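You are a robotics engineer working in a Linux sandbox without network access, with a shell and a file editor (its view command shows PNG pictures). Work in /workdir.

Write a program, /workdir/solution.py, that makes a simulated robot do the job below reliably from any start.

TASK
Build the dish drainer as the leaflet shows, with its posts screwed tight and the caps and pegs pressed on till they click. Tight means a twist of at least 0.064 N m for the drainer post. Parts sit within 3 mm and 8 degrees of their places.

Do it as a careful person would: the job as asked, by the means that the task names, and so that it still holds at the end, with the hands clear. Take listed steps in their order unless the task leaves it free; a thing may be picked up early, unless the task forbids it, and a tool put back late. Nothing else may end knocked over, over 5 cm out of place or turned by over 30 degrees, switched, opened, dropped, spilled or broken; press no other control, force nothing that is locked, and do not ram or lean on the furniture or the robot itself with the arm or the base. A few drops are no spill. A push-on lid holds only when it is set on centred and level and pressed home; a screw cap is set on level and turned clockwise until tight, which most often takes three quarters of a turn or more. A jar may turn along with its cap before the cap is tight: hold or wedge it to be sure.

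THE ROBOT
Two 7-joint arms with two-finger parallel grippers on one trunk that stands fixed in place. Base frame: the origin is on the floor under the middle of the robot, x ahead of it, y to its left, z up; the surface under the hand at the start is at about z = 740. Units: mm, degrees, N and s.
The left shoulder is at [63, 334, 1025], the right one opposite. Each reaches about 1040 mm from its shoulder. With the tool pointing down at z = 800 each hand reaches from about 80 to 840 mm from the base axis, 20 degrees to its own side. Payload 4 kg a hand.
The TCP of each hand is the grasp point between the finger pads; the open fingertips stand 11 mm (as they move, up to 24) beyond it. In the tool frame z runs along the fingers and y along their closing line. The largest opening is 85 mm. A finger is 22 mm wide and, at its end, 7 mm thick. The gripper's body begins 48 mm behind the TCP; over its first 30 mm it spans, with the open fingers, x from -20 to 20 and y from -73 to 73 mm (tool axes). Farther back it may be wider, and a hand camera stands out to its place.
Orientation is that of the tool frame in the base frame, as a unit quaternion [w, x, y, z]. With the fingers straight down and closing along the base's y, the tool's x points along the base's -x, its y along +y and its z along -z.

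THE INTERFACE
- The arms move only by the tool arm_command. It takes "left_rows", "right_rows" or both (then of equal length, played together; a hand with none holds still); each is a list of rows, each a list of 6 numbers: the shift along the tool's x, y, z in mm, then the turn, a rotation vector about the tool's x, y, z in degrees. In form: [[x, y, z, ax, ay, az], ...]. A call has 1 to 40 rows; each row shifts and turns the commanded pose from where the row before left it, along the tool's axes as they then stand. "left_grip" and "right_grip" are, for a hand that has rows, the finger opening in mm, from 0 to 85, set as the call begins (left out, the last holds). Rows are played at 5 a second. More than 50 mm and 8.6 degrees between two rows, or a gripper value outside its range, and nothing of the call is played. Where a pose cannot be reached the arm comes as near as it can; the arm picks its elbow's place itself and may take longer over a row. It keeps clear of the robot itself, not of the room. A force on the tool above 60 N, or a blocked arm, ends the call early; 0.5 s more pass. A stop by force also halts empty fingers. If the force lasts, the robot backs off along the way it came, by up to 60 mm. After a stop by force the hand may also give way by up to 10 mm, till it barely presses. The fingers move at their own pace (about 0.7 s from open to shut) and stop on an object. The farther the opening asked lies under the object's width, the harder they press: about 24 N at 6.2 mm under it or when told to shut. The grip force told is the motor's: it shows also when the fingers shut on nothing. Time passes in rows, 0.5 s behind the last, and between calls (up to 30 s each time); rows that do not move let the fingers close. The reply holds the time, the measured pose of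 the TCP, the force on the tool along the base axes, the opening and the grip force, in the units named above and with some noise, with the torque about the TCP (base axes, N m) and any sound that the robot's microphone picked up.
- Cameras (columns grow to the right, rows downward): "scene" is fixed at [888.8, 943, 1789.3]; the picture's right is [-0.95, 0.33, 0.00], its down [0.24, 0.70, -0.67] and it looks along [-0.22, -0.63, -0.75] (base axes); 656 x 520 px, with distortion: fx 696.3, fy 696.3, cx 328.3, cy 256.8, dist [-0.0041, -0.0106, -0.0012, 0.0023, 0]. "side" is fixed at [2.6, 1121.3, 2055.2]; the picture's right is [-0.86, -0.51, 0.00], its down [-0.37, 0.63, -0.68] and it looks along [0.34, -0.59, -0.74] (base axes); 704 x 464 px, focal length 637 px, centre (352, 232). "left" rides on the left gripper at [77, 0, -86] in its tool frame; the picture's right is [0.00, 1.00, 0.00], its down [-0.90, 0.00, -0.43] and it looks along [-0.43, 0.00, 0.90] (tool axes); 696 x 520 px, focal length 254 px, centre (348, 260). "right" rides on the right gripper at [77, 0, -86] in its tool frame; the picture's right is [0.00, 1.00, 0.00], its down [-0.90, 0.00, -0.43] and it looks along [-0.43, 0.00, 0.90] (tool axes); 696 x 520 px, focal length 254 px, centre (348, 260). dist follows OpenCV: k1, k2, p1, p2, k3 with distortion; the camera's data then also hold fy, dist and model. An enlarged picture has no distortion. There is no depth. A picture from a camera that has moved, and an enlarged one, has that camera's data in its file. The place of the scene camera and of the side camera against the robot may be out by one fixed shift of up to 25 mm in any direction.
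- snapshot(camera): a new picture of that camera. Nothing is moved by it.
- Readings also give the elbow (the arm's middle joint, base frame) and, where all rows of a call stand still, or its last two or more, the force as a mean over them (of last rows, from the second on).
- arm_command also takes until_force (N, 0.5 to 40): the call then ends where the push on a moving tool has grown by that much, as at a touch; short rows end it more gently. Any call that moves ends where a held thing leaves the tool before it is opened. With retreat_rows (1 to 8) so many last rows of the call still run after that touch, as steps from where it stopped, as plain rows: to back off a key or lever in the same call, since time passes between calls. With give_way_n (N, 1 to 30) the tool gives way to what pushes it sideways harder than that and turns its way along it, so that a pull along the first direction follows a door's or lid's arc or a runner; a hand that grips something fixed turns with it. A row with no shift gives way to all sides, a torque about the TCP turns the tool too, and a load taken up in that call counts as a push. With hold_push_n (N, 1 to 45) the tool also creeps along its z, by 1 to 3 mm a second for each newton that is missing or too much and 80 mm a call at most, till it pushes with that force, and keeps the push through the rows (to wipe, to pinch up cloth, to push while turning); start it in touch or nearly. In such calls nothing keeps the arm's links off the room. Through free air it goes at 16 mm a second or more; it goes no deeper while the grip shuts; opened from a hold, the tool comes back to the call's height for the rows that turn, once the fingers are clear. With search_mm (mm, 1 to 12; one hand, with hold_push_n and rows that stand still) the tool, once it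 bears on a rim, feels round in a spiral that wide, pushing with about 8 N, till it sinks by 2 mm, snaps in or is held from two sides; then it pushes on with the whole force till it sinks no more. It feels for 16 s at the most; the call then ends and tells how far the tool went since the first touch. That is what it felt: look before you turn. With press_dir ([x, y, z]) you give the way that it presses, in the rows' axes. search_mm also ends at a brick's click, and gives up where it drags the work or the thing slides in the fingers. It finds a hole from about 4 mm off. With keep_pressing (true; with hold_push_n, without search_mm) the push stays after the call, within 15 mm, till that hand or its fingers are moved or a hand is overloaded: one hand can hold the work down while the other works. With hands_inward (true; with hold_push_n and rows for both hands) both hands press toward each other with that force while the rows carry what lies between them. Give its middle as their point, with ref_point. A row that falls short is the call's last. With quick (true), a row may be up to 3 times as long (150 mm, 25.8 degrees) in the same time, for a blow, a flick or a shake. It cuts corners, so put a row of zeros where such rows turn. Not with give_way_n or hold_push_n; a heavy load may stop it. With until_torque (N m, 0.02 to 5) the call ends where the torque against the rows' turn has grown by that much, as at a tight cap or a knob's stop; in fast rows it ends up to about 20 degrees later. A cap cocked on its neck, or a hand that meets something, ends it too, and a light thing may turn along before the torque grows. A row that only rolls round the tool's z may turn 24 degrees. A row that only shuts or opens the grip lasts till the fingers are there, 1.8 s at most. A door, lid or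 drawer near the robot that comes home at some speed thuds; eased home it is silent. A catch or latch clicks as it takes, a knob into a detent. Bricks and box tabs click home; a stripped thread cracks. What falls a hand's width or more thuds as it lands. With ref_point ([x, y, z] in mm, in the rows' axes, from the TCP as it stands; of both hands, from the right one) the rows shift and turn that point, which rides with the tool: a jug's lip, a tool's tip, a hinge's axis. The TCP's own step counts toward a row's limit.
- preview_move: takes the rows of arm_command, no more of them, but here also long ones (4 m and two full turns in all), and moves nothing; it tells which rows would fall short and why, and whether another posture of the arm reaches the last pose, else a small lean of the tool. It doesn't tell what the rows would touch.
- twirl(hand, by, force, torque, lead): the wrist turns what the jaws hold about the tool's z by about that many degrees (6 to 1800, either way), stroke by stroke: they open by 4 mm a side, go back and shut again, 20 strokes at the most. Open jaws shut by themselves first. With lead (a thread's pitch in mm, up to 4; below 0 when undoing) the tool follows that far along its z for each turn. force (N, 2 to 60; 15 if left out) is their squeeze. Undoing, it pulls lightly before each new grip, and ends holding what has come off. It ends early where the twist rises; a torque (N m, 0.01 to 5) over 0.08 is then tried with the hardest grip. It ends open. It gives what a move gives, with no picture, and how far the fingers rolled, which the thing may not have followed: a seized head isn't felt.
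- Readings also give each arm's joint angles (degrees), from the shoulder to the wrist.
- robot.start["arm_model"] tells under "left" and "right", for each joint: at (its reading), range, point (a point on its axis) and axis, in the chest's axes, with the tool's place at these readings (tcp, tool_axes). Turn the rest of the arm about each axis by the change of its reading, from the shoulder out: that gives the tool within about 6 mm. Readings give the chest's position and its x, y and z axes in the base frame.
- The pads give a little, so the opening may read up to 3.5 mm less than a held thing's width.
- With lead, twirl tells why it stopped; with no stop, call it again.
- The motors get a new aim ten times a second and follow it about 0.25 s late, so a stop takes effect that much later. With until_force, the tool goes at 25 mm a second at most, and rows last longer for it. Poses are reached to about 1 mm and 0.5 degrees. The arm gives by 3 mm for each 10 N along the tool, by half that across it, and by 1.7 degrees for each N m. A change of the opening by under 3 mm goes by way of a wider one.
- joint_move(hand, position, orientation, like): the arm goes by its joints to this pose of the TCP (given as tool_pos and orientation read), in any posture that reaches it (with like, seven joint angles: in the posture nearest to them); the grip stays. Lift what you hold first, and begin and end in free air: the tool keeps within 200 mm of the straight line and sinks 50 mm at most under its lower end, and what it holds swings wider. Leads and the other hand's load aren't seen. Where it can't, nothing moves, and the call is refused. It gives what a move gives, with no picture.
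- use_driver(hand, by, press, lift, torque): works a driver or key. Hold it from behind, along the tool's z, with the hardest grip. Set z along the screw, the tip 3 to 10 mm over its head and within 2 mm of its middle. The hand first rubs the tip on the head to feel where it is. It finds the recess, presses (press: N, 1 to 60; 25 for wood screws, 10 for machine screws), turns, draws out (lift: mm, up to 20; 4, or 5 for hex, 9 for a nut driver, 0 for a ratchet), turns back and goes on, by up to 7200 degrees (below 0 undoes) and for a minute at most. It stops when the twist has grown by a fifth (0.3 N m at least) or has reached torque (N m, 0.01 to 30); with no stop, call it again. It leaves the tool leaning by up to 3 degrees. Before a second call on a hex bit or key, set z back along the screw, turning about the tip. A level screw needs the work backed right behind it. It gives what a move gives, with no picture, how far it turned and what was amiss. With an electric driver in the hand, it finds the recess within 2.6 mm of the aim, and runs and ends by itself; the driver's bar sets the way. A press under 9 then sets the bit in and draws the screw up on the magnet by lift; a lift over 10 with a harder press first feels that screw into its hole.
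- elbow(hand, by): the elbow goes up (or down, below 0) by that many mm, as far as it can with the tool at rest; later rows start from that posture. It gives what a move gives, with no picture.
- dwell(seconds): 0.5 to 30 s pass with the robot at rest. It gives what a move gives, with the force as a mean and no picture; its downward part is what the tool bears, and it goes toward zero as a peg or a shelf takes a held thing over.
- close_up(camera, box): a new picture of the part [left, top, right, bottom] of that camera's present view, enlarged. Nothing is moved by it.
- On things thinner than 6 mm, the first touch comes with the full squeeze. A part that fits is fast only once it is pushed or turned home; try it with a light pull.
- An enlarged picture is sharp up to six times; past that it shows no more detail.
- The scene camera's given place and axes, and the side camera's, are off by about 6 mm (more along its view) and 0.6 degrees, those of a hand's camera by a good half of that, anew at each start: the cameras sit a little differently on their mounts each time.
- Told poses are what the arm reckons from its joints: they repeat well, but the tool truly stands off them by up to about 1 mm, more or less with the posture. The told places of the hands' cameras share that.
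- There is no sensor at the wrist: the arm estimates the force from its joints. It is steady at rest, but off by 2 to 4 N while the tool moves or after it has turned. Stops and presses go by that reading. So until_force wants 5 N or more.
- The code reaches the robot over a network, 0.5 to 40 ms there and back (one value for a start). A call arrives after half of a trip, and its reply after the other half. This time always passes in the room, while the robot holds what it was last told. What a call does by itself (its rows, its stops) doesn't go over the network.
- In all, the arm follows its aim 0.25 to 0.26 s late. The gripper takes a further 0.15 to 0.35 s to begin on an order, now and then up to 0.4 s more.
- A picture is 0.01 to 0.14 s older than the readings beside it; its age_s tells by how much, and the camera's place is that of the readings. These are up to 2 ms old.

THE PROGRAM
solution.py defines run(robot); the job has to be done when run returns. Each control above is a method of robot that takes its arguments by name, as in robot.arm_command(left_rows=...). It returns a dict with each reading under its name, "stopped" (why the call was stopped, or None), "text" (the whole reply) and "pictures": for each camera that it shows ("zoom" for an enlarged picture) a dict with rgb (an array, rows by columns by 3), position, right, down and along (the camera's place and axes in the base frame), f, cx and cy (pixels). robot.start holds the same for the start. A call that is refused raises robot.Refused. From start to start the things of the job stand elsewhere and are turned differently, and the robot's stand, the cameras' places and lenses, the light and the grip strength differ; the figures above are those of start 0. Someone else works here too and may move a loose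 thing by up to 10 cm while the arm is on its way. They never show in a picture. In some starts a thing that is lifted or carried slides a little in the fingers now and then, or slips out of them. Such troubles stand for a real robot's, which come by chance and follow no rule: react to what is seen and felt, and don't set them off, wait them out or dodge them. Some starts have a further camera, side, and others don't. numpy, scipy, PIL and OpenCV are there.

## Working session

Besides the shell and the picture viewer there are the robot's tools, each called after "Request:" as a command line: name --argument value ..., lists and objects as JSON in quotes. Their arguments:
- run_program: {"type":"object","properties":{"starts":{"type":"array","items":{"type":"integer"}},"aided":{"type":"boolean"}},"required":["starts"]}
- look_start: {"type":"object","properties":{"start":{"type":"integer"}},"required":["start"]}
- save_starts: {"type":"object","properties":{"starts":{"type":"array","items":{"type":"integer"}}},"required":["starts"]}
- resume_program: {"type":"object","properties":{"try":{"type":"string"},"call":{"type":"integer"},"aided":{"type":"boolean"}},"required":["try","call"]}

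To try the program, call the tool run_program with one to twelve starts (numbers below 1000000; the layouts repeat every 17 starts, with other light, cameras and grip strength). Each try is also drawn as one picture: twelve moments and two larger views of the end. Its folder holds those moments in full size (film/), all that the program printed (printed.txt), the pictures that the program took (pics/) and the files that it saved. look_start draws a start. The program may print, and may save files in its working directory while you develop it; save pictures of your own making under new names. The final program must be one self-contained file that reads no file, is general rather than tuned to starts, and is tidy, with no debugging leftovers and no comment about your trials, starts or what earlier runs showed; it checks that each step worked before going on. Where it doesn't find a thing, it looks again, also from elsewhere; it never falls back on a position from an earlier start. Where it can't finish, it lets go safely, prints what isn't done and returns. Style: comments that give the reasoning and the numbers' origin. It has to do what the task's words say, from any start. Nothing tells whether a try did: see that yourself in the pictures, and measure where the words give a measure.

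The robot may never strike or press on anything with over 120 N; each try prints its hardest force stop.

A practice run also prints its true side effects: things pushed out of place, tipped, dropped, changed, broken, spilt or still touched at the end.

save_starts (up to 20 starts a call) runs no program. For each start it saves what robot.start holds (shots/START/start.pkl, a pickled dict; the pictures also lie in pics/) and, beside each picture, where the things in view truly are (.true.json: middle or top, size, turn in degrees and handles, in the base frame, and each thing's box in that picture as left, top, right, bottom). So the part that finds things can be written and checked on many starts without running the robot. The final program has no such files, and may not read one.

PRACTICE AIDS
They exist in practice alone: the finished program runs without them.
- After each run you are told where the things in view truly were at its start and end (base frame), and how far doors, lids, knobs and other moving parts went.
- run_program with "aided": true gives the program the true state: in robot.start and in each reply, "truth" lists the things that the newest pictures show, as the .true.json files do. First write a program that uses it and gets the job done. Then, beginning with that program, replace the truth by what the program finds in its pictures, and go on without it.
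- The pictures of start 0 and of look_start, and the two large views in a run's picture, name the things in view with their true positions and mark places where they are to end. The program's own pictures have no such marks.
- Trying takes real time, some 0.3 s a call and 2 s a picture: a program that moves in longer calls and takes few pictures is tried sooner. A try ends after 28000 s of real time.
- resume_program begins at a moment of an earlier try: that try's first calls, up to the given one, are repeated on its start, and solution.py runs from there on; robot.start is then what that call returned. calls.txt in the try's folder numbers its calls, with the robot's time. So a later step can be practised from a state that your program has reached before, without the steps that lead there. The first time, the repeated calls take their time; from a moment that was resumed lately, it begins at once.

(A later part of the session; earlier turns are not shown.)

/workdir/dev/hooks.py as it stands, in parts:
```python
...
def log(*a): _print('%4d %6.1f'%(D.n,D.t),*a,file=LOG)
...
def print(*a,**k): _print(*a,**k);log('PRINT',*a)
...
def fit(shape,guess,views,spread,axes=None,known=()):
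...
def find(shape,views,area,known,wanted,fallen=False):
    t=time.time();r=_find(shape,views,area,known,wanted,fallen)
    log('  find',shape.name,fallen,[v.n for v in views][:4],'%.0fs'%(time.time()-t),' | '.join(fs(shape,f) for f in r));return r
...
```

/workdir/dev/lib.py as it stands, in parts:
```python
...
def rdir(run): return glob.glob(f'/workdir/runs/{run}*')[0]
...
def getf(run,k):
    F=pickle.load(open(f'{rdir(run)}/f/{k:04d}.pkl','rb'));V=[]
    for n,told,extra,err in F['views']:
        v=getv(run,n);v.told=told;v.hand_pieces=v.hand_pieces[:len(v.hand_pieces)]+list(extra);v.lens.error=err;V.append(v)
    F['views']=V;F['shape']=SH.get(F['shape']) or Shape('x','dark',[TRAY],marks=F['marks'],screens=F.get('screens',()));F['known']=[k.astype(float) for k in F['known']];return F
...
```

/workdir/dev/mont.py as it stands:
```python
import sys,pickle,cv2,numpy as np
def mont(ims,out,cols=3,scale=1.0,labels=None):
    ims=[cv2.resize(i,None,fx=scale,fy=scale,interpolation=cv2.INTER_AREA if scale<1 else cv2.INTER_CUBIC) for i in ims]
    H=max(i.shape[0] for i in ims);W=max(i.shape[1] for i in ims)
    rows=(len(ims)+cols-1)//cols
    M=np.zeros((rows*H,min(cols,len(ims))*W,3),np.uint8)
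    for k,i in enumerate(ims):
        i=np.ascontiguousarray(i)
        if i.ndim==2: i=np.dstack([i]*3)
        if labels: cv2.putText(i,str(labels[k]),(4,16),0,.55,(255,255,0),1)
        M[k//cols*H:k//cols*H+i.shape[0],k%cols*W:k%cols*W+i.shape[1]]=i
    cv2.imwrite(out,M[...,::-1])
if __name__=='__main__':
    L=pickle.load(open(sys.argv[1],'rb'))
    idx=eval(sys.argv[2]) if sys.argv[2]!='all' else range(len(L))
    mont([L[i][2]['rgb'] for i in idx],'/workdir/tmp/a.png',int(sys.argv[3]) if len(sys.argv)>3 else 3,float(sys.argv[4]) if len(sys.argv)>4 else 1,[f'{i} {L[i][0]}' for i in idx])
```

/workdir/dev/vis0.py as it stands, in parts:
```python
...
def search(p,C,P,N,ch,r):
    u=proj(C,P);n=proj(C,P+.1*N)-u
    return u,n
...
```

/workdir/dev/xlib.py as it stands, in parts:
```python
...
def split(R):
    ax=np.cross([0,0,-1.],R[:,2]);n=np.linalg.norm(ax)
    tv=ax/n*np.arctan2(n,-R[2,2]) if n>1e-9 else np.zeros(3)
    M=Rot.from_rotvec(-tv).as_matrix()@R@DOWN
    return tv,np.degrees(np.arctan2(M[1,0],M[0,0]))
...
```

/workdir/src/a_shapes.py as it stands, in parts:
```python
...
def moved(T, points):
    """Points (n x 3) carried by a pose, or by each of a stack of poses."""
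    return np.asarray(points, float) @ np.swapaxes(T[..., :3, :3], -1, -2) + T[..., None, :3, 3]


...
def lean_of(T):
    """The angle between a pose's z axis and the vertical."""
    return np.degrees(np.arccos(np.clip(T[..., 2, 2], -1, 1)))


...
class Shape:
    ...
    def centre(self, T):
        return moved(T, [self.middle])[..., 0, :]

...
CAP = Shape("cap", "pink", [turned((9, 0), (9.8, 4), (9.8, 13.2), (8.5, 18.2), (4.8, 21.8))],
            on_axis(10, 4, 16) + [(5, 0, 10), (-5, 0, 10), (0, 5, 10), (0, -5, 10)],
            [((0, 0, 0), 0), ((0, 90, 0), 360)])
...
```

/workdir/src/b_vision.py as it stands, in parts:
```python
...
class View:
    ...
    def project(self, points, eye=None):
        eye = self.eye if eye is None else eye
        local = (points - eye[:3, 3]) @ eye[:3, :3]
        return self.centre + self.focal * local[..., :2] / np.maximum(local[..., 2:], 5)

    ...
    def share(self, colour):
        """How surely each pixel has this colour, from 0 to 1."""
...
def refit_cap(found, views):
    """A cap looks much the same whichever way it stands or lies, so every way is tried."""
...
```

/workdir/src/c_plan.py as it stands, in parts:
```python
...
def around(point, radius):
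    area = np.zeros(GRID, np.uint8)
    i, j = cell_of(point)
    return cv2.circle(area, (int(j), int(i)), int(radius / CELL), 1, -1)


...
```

View /workdir/tmp/a.png

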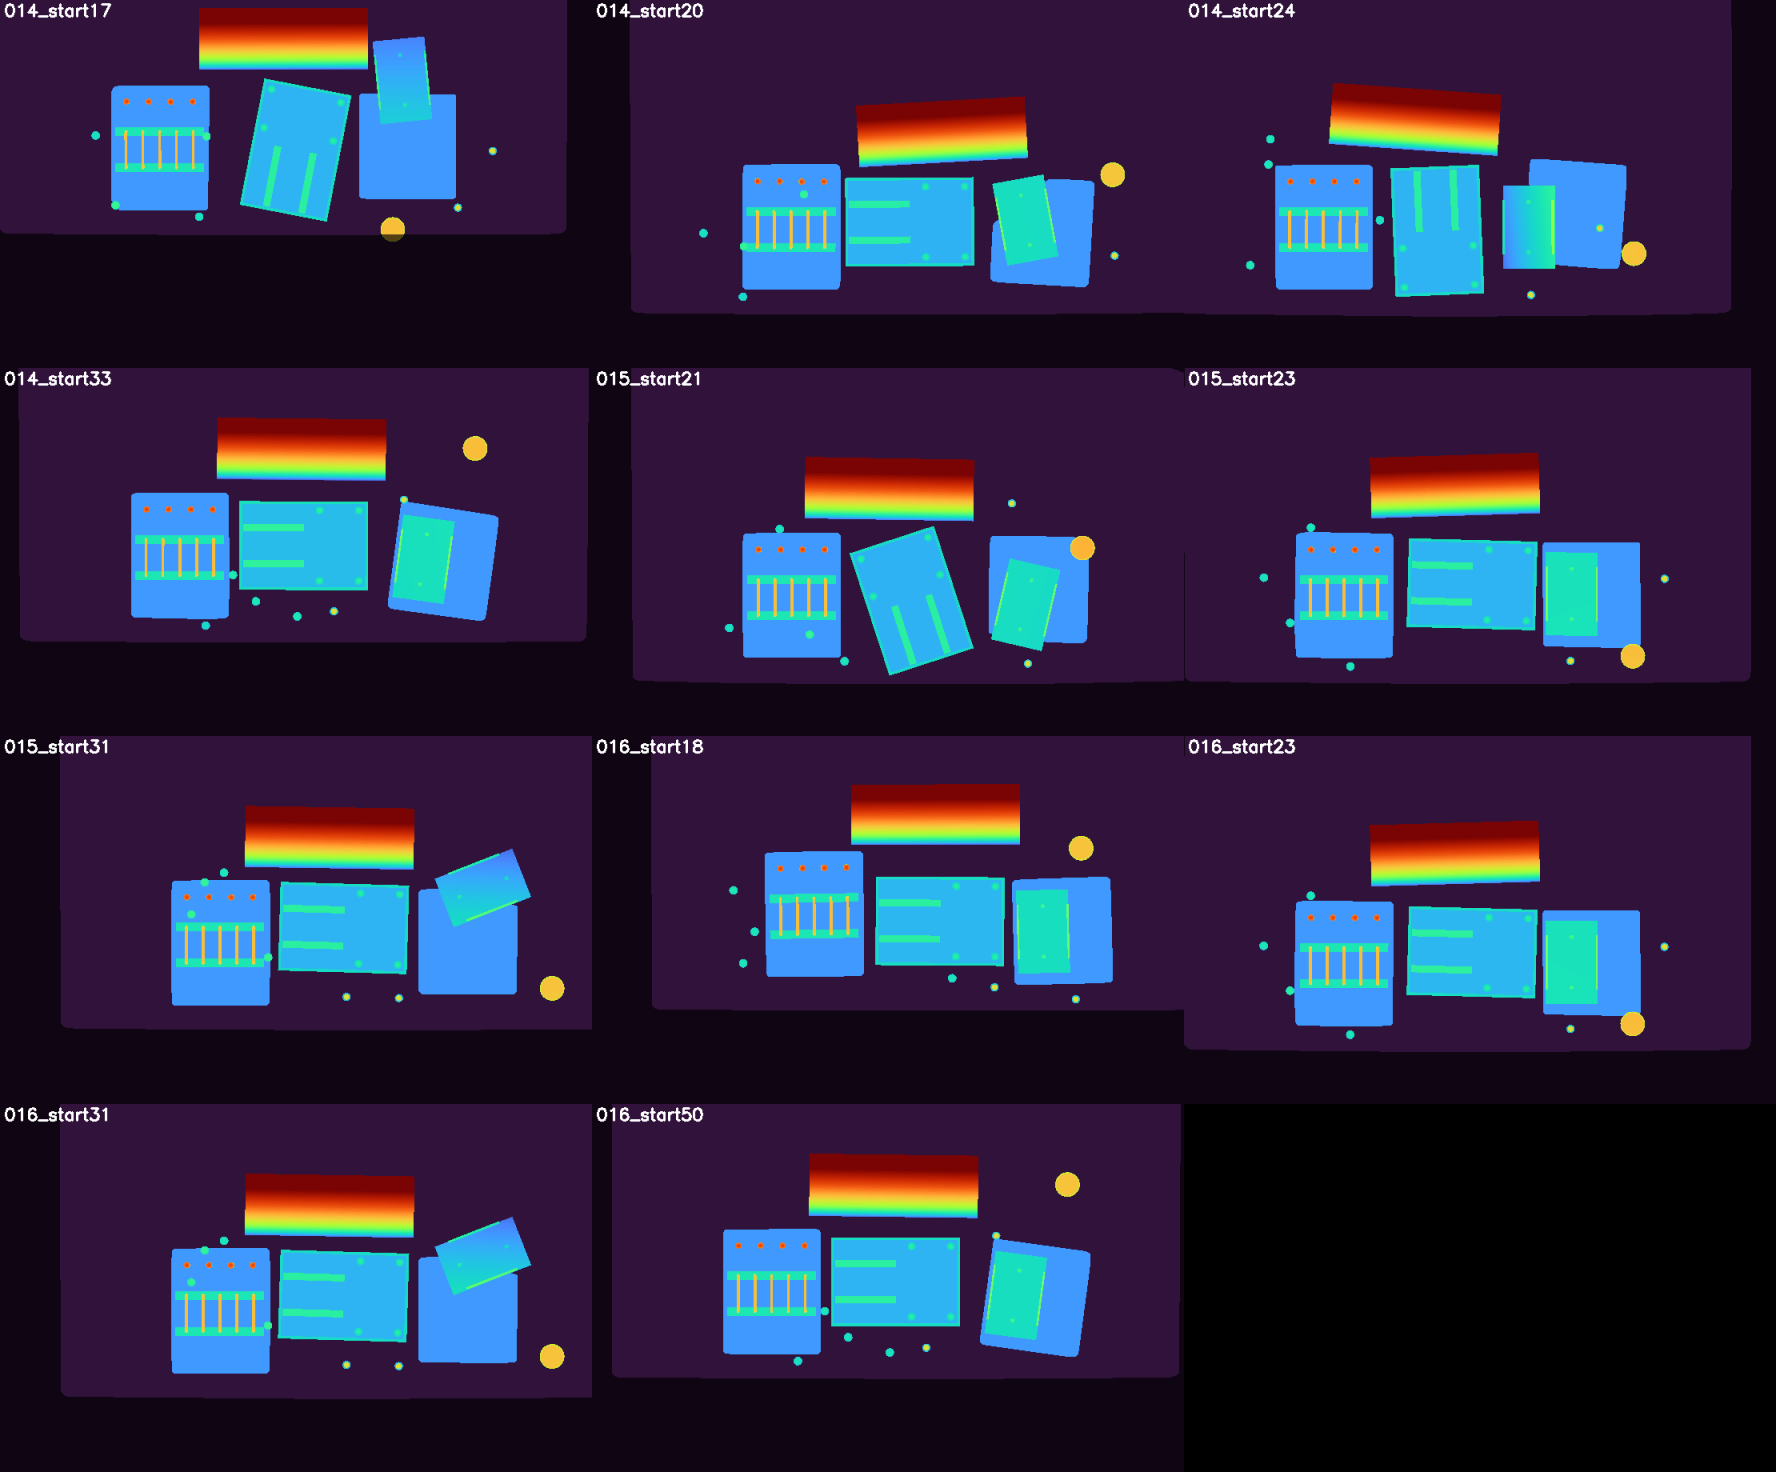

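```bash
cd /workdir; cat dev/show.py; cat > dev/t41.py <<'E'
# every examine with a fallen find: agreement + colour share
exec(open('/workdir/dev/lib.py').read())
import re
def colour(shape,T,views):
    return [float(cv2.remap(v.share(shape.colour),v.project(moved(T,shape.cores))[None].astype(np.float32),None,cv2.INTER_LINEAR).mean()) for v in views]
for run in sys.argv[1:]:
    L=open(rdir(run)+'/log.txt').read().split('\n')
    for i,l in enumerate(L):
        m=re.search(r'fit#(\d+) examine',l)
        if not m: continue
        res=[x for x in L[i:i+4] if '> examine' in x][0]
        F=getf(run,int(m[1]));sh=F['shape'];V=F['views']
        best=fit(sh,F['guess'],V,F['spread'],known=F['known'])
        if sh is CAP: best=refit_cap(best,V)
        tag=''
        if best.agreement<.75:
            best=max([best]+find(sh,V,around(sh.centre(F['guess']),sh.radius+20),F['known'],1,True),key=merit);tag='F'
        print(run,l[:4],m[1],sh.name,tag,'a%.2f n%d'%(best.agreement,best.count),sh.centre(best.pose).round(),'lean %.0f'%lean_of(best.pose),'col',np.array(colour(sh,best.pose,V)),res.split('examine')[1][:6],flush=True)
E
(python3 dev/t41.py 016_start50 016_start31 > tmp/e1.txt & python3 dev/t41.py 016_start23 016_start18 > tmp/e2.txt; wait); cat tmp/e1.txt tmp/e2.txt | awk '{a=$0; match(a,/a[01]\.[0-9]+/); v=substr(a,RSTART+1,RLENGTH-1)+0; if (v<0.8) print}' | cut -c5-; cat tmp/e[12].txt | wc -l
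```

```text
# show.py RUN item... ; item = fit number, or vN for a plain view
exec(open('/workdir/dev/lib.py').read())
ims=[];lab=[];run=sys.argv[1]
for a in sys.argv[2:]:
    if ':' in a: run,a=a.split(':')
    if a[0]=='v': ims.append(getv(run,int(a[1:])).rgb);lab.append(a)
    else:
        F=getf(run,int(a))
        for v in F['views']: ims.append(draw(v,[(F['shape'],F['pose'])],F['known']));lab.append(f'#{a} v{v.n}')
mont(ims,'/workdir/tmp/a.png',3 if len(ims)!=4 else 2,float(os.environ.get('S',.85)),lab)
start50  194 56 hoop F a0.55 n197 [536.  94. 876.] lean 90 col [0.19 0.24]  True 
start50  201 57 hoop F a0.48 n117 [544.  96. 755.] lean 84 col [0.73 0.59]  False
start50  477 112 post F a0.46 n71 [595.  52. 768.] lean 92 col [0.33 0.34]  False
start50  585 127 post F a0.43 n71 [475.  58. 766.] lean 90 col [0.29 0.9 ]  False
start50  790 159 shelf F a0.20 n127 [ 538. -109.  744.] lean 8 col [0.45 0.19]  False
start50 1049 160 shelf F a0.46 n313 [ 538. -126.  779.] lean 2 col [0.53 0.6 ]  False
start50 1055 161 shelf F a0.48 n289 [ 537. -124.  781.] lean 2 col [0.72 0.59]  False
start50 1061 162 shelf F a0.20 n105 [537. -39. 764.] lean 2 col [0.49 0.28]  False
start50 1123 163 shelf F a0.46 n317 [ 538. -126.  778.] lean 2 col [0.52 0.59]  False
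start50 1224 168 cap F a0.00 n0 [588. 623. 881.] lean 6 col [0. 0.]  False
start50 1230 169 cap F a0.00 n0 [684. 681. 776.] lean 2 col [0. 0.]  False
start50 1236 170 cap F a0.00 n0 [684. 684. 760.] lean 87 col [0. 0.]  False
start50 1310 178 cap  a0.76 n53 [415.  34. 751.] lean 2 col [1.   0.71]  True 
start50 1376 181 cap  a0.77 n52 [415.  33. 750.] lean 2 col [1. 1.]  True 
start31  159 45 hoop F a0.75 n226 [478. -61. 762.] lean 79 col [1. 1.]  True 
start31  188 48 hoop F a0.72 n249 [314. -11. 743.] lean 90 col [1.   0.93]  True 
start31  336 86 hoop F a0.67 n237 [314. -11. 741.] lean 89 col [1.   0.97]  True 
start31  356 88 hoop  a0.79 n288 [315. -12. 741.] lean 88 col [1. 1.]  True 
start31  362 89 hoop  a0.79 n291 [315. -12. 741.] lean 87 col [1. 1.]  True 
start31  374 91 hoop  a0.78 n281 [315. -12. 740.] lean 86 col [1. 1.]  True 
start31  386 93 hoop  a0.79 n290 [315. -12. 741.] lean 87 col [1. 1.]  True 
start31  404 96 hoop  a0.78 n286 [315. -12. 741.] lean 87 col [1. 1.]  True 
start31  420 98 hoop F a0.73 n277 [317. -23. 740.] lean 86 col [1.   0.97]  True 
start31  426 99 hoop F a0.75 n278 [317. -23. 741.] lean 87 col [1.   0.94]  True 
start31  432 100 hoop F a0.73 n270 [317. -23. 741.] lean 86 col [1.   0.98]  True 
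start31  581 119 post F a0.51 n83 [ 542. -269.  770.] lean 71 col [0.13 0.07]  True 
start31  590 120 post F a0.49 n86 [ 510. -271.  754.] lean 90 col [0.   0.07]  False
start31  647 125 post F a0.48 n51 [ 563. -264.  805.] lean 35 col [0.31 0.68]  False
start31  757 140 post F a0.49 n63 [518. 214. 764.] lean 90 col [0.47 0.62]  False
start31  798 144 post F a0.53 n107 [743. 256. 770.] lean 89 col [0.8 0.8]  True 
start31  808 146 post F a0.50 n98 [737. 266. 773.] lean 89 col [0.84 0.8 ]  True 
start31  814 147 post F a0.46 n91 [747. 250. 775.] lean 90 col [0.8 0.8]  False
start31  829 148 post F a0.48 n96 [739. 263. 772.] lean 88 col [0.8 1. ]  False
start31  835 149 post F a0.54 n104 [748. 247. 748.] lean 90 col [0.8  0.78]  True 
start31  846 151 post F a0.48 n99 [737. 265. 772.] lean 90 col [0.75 0.99]  False
start31  861 152 post F a0.46 n85 [742. 249. 754.] lean 86 col [1. 1.]  False
start31  867 153 post F a0.49 n103 [741. 258. 770.] lean 89 col [0.62 0.8 ]  False
start31  873 154 post F a0.50 n93 [747. 248. 771.] lean 90 col [1.  0.8]  True 
start31  879 155 post F a0.51 n100 [737. 265. 772.] lean 89 col [0.81 0.8 ]  True 
start31  890 157 post F a0.50 n93 [752. 232. 752.] lean 89 col [1. 1.]  True 
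start31  896 158 post F a0.47 n101 [743. 255. 771.] lean 91 col [0.84 0.8 ]  False
start31  911 159 post F a0.47 n94 [744. 254. 773.] lean 89 col [0.8 0.8]  False
start31  917 160 post F a0.51 n101 [743. 255. 771.] lean 89 col [0.8 0.8]  True 
start31  927 162 post F a0.50 n96 [737. 266. 773.] lean 89 col [0.82 0.8 ]  False
start31  942 163 post F a0.50 n104 [739. 263. 770.] lean 88 col [0.57 0.89]  False
start31  948 164 post F a0.48 n100 [740. 261. 771.] lean 90 col [0.8  0.83]  False
start31  954 165 post F a0.52 n65 [484. 150. 762.] lean 90 col [0.31 0.07]  True 
start31  960 166 post F a0.48 n95 [484. 187. 763.] lean 90 col [0.59 0.69]  False
start31  975 167 post F a0.46 n86 [485. 221. 762.] lean 90 col [0.48 0.44]  False
start31  981 168 post F a0.47 n93 [484. 233. 763.] lean 90 col [0.27 0.03]  False
start31  987 169 post F a0.49 n94 [517. 214. 761.] lean 90 col [0.   0.42]  False
start31 1094 186 shelf F a0.26 n174 [ 494. -206.  876.] lean 6 col [0.61 0.29]  False
start31 1100 187 shelf F a0.25 n150 [ 491. -208.  879.] lean 8 col [0.53 0.36]  False
start31 1226 188 shelf F a0.40 n202 [ 498. -210.  884.] lean 22 col [0.72 0.18]  False
start31 1340 191 cap F a0.00 n0 [ 413. -152.  751.] lean 1 col [0. 0.]  False
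start31 1383 196 cap F a0.59 n45 [640. 210. 748.] lean 111 col [1. 1.]  True 
start31 1412 200 cap F a0.00 n0 [489. -47. 751.] lean 1 col [0. 0.]  False
start23  288 94 hoop F a0.78 n204 [448. 229. 750.] lean 97 col [1.   0.55]  True 
start23  317 97 hoop  a0.76 n254 [ 659. -398.  744.] lean 91 col [1. 1.]  True 
start23 1022 203 shelf F a0.05 n32 [436. -76. 751.] lean 5 col [0.   0.08]  False
start23 1138 211 cap F a0.00 n0 [232. 324. 751.] lean 4 col [0. 0.]  False
start23 1300 225 cap F a0.00 n0 [397.  26. 751.] lean 2 col [0. 0.]  False
start23 1495 242 cap F a0.62 n58 [376.  98. 767.] lean 37 col [1.   0.89]  True 
start23 1501 243 cap F a0.71 n54 [376.  98. 767.] lean 41 col [0.97 1.  ]  True 
start23 1778 283 peg F a0.60 n56 [490. -91. 907.] lean 35 col [1.  0.6]  True 
start23 1784 284 peg F a0.72 n52 [490. -90. 909.] lean 31 col [1.  0.8]  True 
start23 1831 307 peg F a0.62 n57 [491. -92. 908.] lean 35 col [1.  0.4]  True 
start23 1837 308 peg F a0.70 n51 [492. -90. 909.] lean 31 col [1.   0.78]  True 
start23 1963 325 peg F a0.77 n43 [495. -78. 913.] lean 8 col [1.   0.82]  True 
start23 1969 326 peg  a0.76 n41 [495. -78. 913.] lean 8 col [1. 1.]  True 
start23 1978 328 peg F a0.74 n40 [495. -79. 913.] lean 8 col [1. 1.]  True 
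start23 2004 331 peg F a0.41 n35 [ 361. -243.  764.] lean 97 col [0.77 0.19]  False
start23 2118 346 cup F a0.10 n23 [ 398. -133.  776.] lean 9 col [0.56 0.57]  False
start23 2133 347 cup F a0.65 n154 [ 377. -118.  784.] lean 92 col [1. 1.]  True 
start23 2139 348 cup F a0.73 n173 [ 378. -118.  784.] lean 92 col [1. 1.]  True 
start23 2145 349 cup F a0.62 n145 [ 378. -119.  784.] lean 92 col [1. 1.]  True 
start23 2151 350 cup F a0.68 n167 [ 377. -118.  783.] lean 92 col [1. 1.]  True 
start23 2157 351 cup F a0.72 n171 [ 378. -118.  783.] lean 92 col [1. 1.]  True 
start23 2163 352 cup F a0.61 n143 [ 378. -119.  784.] lean 92 col [1. 1.]  True 
start23 2169 353 cup F a0.67 n163 [ 377. -118.  783.] lean 92 col [1. 1.]  True 
start23 2175 354 cup F a0.70 n171 [ 378. -118.  784.] lean 92 col [1. 1.]  True 
start23 2181 355 cup F a0.64 n153 [ 378. -119.  784.] lean 92 col [1.   0.98]  True 
start23 2187 356 cup F a0.67 n167 [ 377. -118.  784.] lean 92 col [1. 1.]  True 
start18  134 42 hoop  a0.76 n208 [514. -86. 787.] lean 3 col [1.   0.55]  True 
start18  140 43 hoop  a0.76 n209 [513. -86. 790.] lean 4 col [1.   0.55]  True 
start18  388 103 post F a0.63 n27 [ 684. -269.  805.] lean 47 col [0.23 0.4 ]  True 
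start18  635 142 shelf F a0.44 n225 [ 547. -215.  794.] lean 20 col [0.25 0.93]  False
start18  651 143 shelf F a0.35 n220 [ 499. -209.  883.] lean 31 col [0.65 0.29]  False
start18  921 146 cap F a0.00 n0 [ 427. -271.  751.] lean 0 col [0. 0.]  False
start18  990 147 cap F a0.00 n0 [589. 587. 879.] lean 78 col [0. 0.]  False
start18 1058 151 cap F a0.06 n3 [436. -59. 759.] lean 3 col [0. 0.]  False
start18 1073 152 cap F a0.48 n34 [371. -48. 769.] lean 1 col [1. 0.]  False
start18 1136 153 cap F a0.36 n25 [ 409. -192.  761.] lean 1 col [0. 1.]  False
start18 1145 154 cap F a0.52 n37 [377. -80. 766.] lean 3 col [0. 1.]  True 
start18 1151 155 cap F a0.52 n36 [379. -84. 760.] lean 1 col [0. 1.]  True 
start18 1279 164 cap F a0.10 n8 [331. 129. 832.] lean 90 col [0. 0.]  False
start18 1298 165 cap F a0.06 n5 [383. -76. 753.] lean 91 col [0. 0.]  False
start18 1367 166 cap F a0.40 n23 [ 400. -154.  750.] lean 5 col [0.   0.86]  False
start18 1373 167 cap F a0.00 n0 [583. 584. 884.] lean 89 col [0. 0.]  False
start18 1499 188 peg F a0.62 n69 [ 328. -246.  797.] lean 0 col [1.   0.88]  True 
start18 1511 190 peg F a0.59 n56 [ 328. -246.  802.] lean 3 col [0. 1.]  True 
start18 1560 197 peg F a0.44 n43 [ 300. -106.  772.] lean 78 col [0.48 0.68]  False
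start18 1575 198 peg F a0.29 n46 [394.  43. 756.] lean 94 col [0. 0.]  False
start18 1581 199 peg F a0.14 n22 [426.  37. 757.] lean 93 col [0.   0.05]  False
start18 1613 200 peg F a0.42 n56 [ 526. -421.  754.] lean 88 col [0.51 0.8 ]  False
start18 1643 201 peg F a0.56 n51 [ 308. -280.  900.] lean 37 col [0.16 0.  ]  True 
start18 1652 203 peg F a0.40 n28 [ 273. -293.  795.] lean 75 col [0. 0.]  False
start18 1671 204 peg F a0.57 n26 [384. -55. 791.] lean 44 col [0. 0.]  True 
start18 1677 205 peg F a0.55 n55 [368. -31. 794.] lean 65 col [0.   0.91]  True 
start18 1707 206 peg F a0.52 n26 [420. -40. 797.] lean 9 col [0.8 0.9]  True 
start18 1713 207 peg F a0.49 n34 [409. -44. 804.] lean 3 col [0.85 0.8 ]  False
start18 1729 208 peg F a0.39 n53 [393.  33. 758.] lean 96 col [0.28 0.15]  False
start18 1763 209 peg F a0.43 n59 [ 526. -424.  754.] lean 90 col [0.49 0.8 ]  False
start18 1770 210 peg F a0.26 n44 [560. 123. 758.] lean 80 col [0.59 0.73]  False
start18 1786 211 peg F a0.75 n44 [307. -98. 801.] lean 43 col [0.69 0.  ]  True 
start18 1800 213 peg F a0.47 n83 [ 302. -118.  779.] lean 107 col [1.   0.22]  False
start18 1815 214 peg F a0.43 n39 [399.   3. 764.] lean 84 col [0.6 0.8]  False
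start18 1821 215 peg F a0.40 n38 [399.  -1. 767.] lean 89 col [0.6 0.9]  False
start18 1827 216 peg F a0.60 n39 [446. -94. 783.] lean 48 col [1.   0.43]  True 
start18 1833 217 peg F a0.55 n27 [434. -84. 796.] lean 2 col [1. 1.]  True 
start18 1839 218 peg F a0.51 n41 [386. -67. 778.] lean 72 col [0.   0.66]  True 
start18 1853 220 peg F a0.27 n33 [398. -62. 776.] lean 66 col [0.  0.8]  False
start18 1895 221 peg F a0.45 n55 [ 526. -424.  755.] lean 90 col [0.35 0.8 ]  False
start18 1901 222 peg F a0.74 n36 [310. -99. 807.] lean 38 col [0.35 0.  ]  True 
start18 1925 225 cup F a0.08 n19 [ 475. -261.  779.] lean 5 col [0. 0.]  False
start18 1944 226 cup  a0.76 n200 [ 558. -220.  768.] lean 84 col [1. 1.]  True 
start18 1950 227 cup  a0.77 n203 [ 558. -220.  768.] lean 84 col [1. 1.]  True 
start18 1971 229 cup F a0.00 n0 [ 557. -221.  768.] lean 84 col [0. 0.]  False
start18 1986 230 cup F a0.72 n179 [ 653. -258.  768.] lean 84 col [1. 1.]  True 
start18 1992 231 cup F a0.71 n178 [ 653. -258.  768.] lean 84 col [1. 1.]  True 
start18 2011 233 cup F a0.70 n189 [636. -17. 768.] lean 83 col [1. 1.]  True 
start18 2038 236 cup F a0.76 n204 [657.  10. 768.] lean 84 col [1.  0.9]  True 
start18 2057 238 cup F a0.71 n205 [657.   9. 767.] lean 86 col [1. 1.]  True 
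start18 2063 239 cup F a0.69 n184 [657.   9. 767.] lean 85 col [1.   0.88]  True 
start18 2139 287 cup F a0.01 n1 [ 418. -218.  855.] lean 3 col [0.14 0.29]  False
354
```

```bash
cd /workdir; rm -rf tmp/src_016; cp -r src tmp/src_016; S=.6 python3 dev/show.py 016_start31 186 188 016_start18:142 143 016_start50:160 161
```

```text
(no output)
```

View /workdir/tmp/a.png

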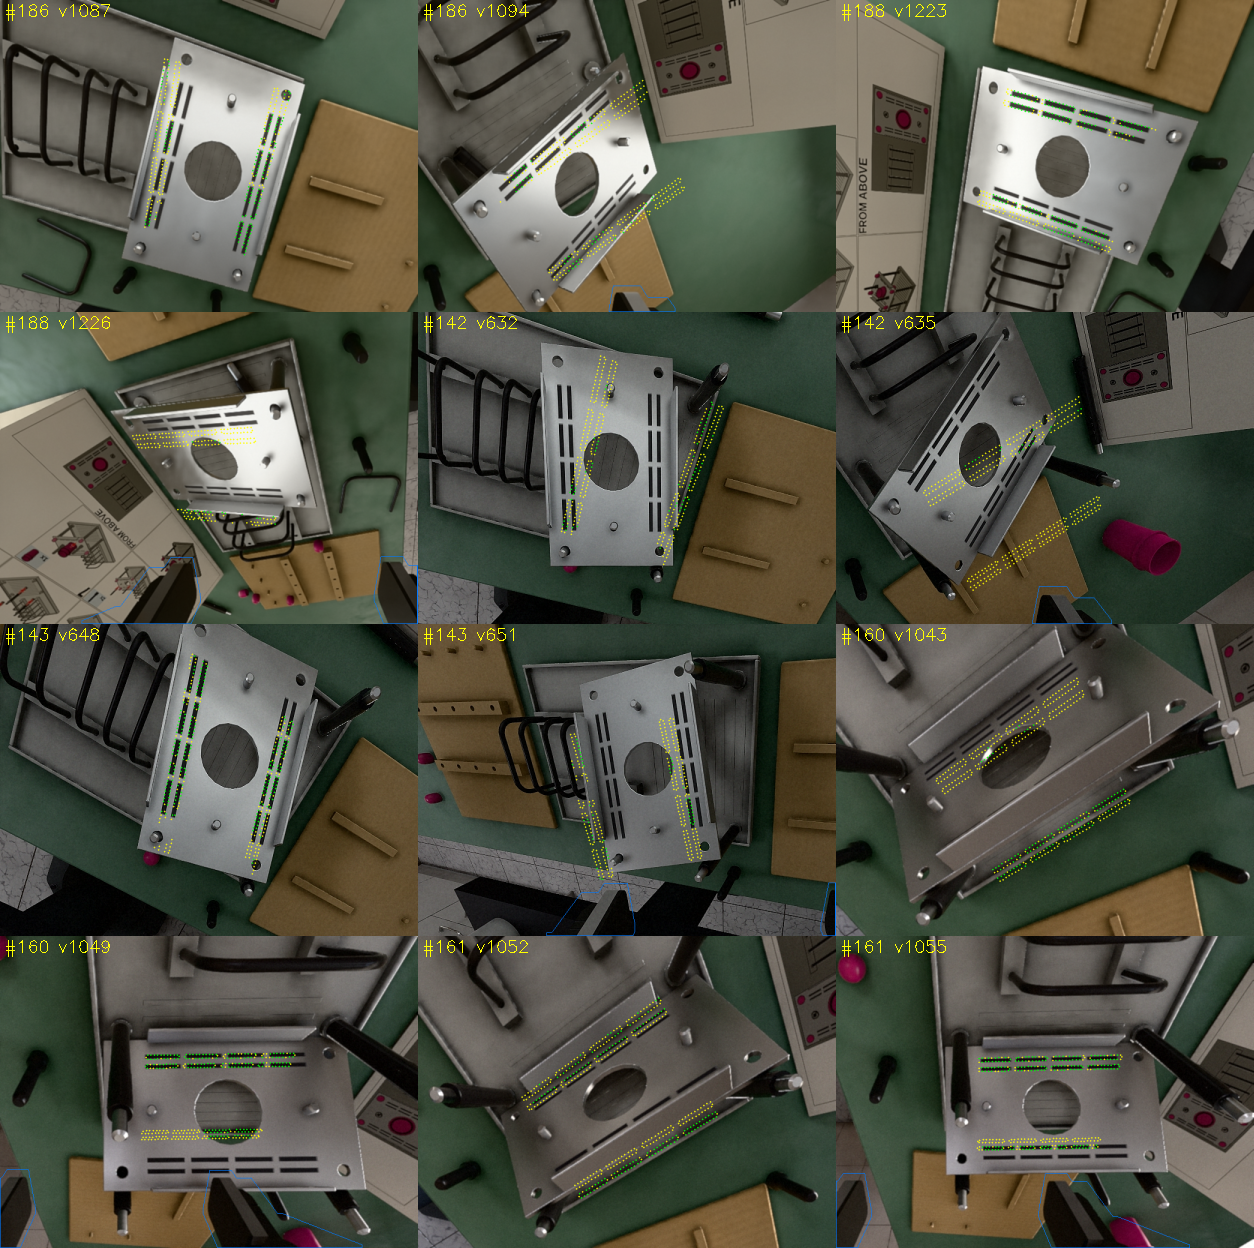

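```bash
cd /workdir; cat tmp/e1.txt tmp/e2.txt | python3 -c "
import sys,re
for l in sys.stdin:
    a=float(re.search(r' a(\d\.\d+)',l)[1]);c=[float(x) for x in re.search(r'col \[(.*?)\]',l)[1].split()]
    if a>=.8 and sum(c)/len(c)<.85: print(l,end='')
"; grep -c shelf tmp/e?.txt; grep shelf tmp/e?.txt | grep True
```

```text
016_start50  138 42 hoop  a0.94 n262 [506. 248. 788.] lean 1 col [0.78 0.91]  True 
016_start50  390 99 post  a0.98 n92 [625. 208. 812.] lean 0 col [0. 1.]  True 
016_start50  458 110 post  a0.95 n87 [624. 262. 809.] lean 1 col [0. 1.]  True 
016_start50  492 113 post  a0.87 n81 [624. 159. 801.] lean 0 col [0.   0.81]  True 
016_start50  498 114 post  a0.86 n84 [624. 158. 804.] lean 2 col [0.   0.93]  True 
016_start50  565 125 post  a0.98 n78 [625. 317. 811.] lean 0 col [0. 1.]  True 
016_start50  600 128 post  a0.96 n91 [574. 211. 811.] lean 0 col [0. 1.]  True 
016_start50  606 129 post  a0.97 n92 [574. 211. 812.] lean 0 col [0. 1.]  True 
016_start50  671 140 post  a0.95 n93 [625. 373. 811.] lean 0 col [0. 1.]  True 
016_start50  688 142 post  a0.92 n86 [625. 373. 811.] lean 0 col [0. 1.]  True 
016_start50  694 143 post  a0.95 n89 [625. 373. 811.] lean 0 col [0. 1.]  True 
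016_start31  449 101 post  a0.97 n76 [576. 107. 811.] lean 0 col [0.06 1.  ]  True 
016_start31  518 113 post  a0.96 n93 [576. 162. 811.] lean 0 col [0. 1.]  True 
016_start31  533 114 post  a0.97 n92 [576. 162. 812.] lean 0 col [0. 1.]  True 
016_start31  539 115 post  a0.98 n93 [576. 217. 812.] lean 0 col [0. 1.]  True 
016_start31  553 116 post  a0.97 n92 [576. 217. 811.] lean 0 col [0. 1.]  True 
016_start31  559 117 post  a0.99 n95 [576. 272. 811.] lean 0 col [0. 1.]  True 
016_start31  608 121 post  a0.96 n95 [576. 162. 811.] lean 0 col [0.05 1.  ]  True 
016_start31  622 122 post  a0.98 n93 [576. 162. 811.] lean 0 col [0. 1.]  True 
016_start31  628 123 post  a0.98 n94 [576. 217. 811.] lean 0 col [0. 1.]  True 
016_start31  666 126 post  a0.89 n63 [579. -69. 814.] lean 1 col [0. 1.]  True 
016_start31  672 127 post  a0.90 n66 [579. -69. 815.] lean 0 col [0. 1.]  True 
016_start31  737 138 post  a0.94 n80 [576. 162. 812.] lean 0 col [0. 1.]  True 
016_start31  772 141 post  a0.95 n173 [643. 174. 752.] lean 96 col [0.66 0.61]  True 
016_start31  778 142 post  a0.94 n177 [643. 174. 752.] lean 96 col [0.79 0.6 ]  True 
016_start23  357 108 post  a0.98 n90 [524. 257. 812.] lean 0 col [0. 1.]  True 
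016_start23  421 119 post  a0.93 n84 [ 346. -118.  820.] lean 1 col [0.32 1.  ]  True 
016_start23  427 120 post  a0.96 n87 [525. 311. 812.] lean 0 col [0. 1.]  True 
016_start23  444 122 post F a0.94 n138 [574. 316. 754.] lean 84 col [0.8  0.77]  True 
016_start23  450 123 post  a0.99 n90 [525. 367. 811.] lean 0 col [0. 1.]  True 
016_start23  518 134 post  a0.98 n81 [525. 421. 811.] lean 0 col [0. 1.]  True 
016_start18  294 89 post  a0.96 n92 [650. 103. 812.] lean 0 col [0. 1.]  True 
016_start18  365 101 post  a0.98 n96 [649. 158. 812.] lean 0 col [0. 1.]  True 
016_start18  394 104 post  a0.97 n94 [648. 213. 812.] lean 0 col [0. 1.]  True 
016_start18  465 116 post  a0.97 n94 [648. 268. 812.] lean 0 col [0. 1.]  True 
016_start18  628 141 shelf F a0.91 n642 [ 515. -225.  897.] lean 0 col [0.81 0.12]  True 
tmp/e1.txt:12
tmp/e2.txt:8
tmp/e1.txt:016_start50  768 157 shelf  a0.98 n667 [ 500. -321.  767.] lean 0 col [1. 1.]  True 
tmp/e1.txt:016_start31 1033 172 shelf  a0.98 n659 [ 599. -468.  759.] lean 5 col [1.   0.75]  True 
tmp/e1.txt:016_start31 1053 174 shelf F a0.98 n783 [ 541. -309.  771.] lean 5 col [0.94 1.  ]  True 
tmp/e1.txt:016_start31 1059 175 shelf  a0.98 n717 [ 541. -309.  772.] lean 6 col [1. 1.]  True 
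tmp/e2.txt:016_start23  997 198 shelf  a0.97 n651 [ 414. -230.  769.] lean 0 col [1. 1.]  True 
tmp/e2.txt:016_start23 1097 204 shelf F a0.98 n606 [435. -71. 880.] lean 0 col [1. 1.]  True 
tmp/e2.txt:016_start23 1103 205 shelf  a0.97 n582 [436. -71. 881.] lean 0 col [1. 1.]  True 
tmp/e2.txt:016_start18  610 139 shelf  a0.98 n662 [ 491. -389.  767.] lean 0 col [1. 1.]  True 
tmp/e2.txt:016_start18  628 141 shelf F a0.91 n642 [ 515. -225.  897.] lean 0 col [0.81 0.12]  True 
```

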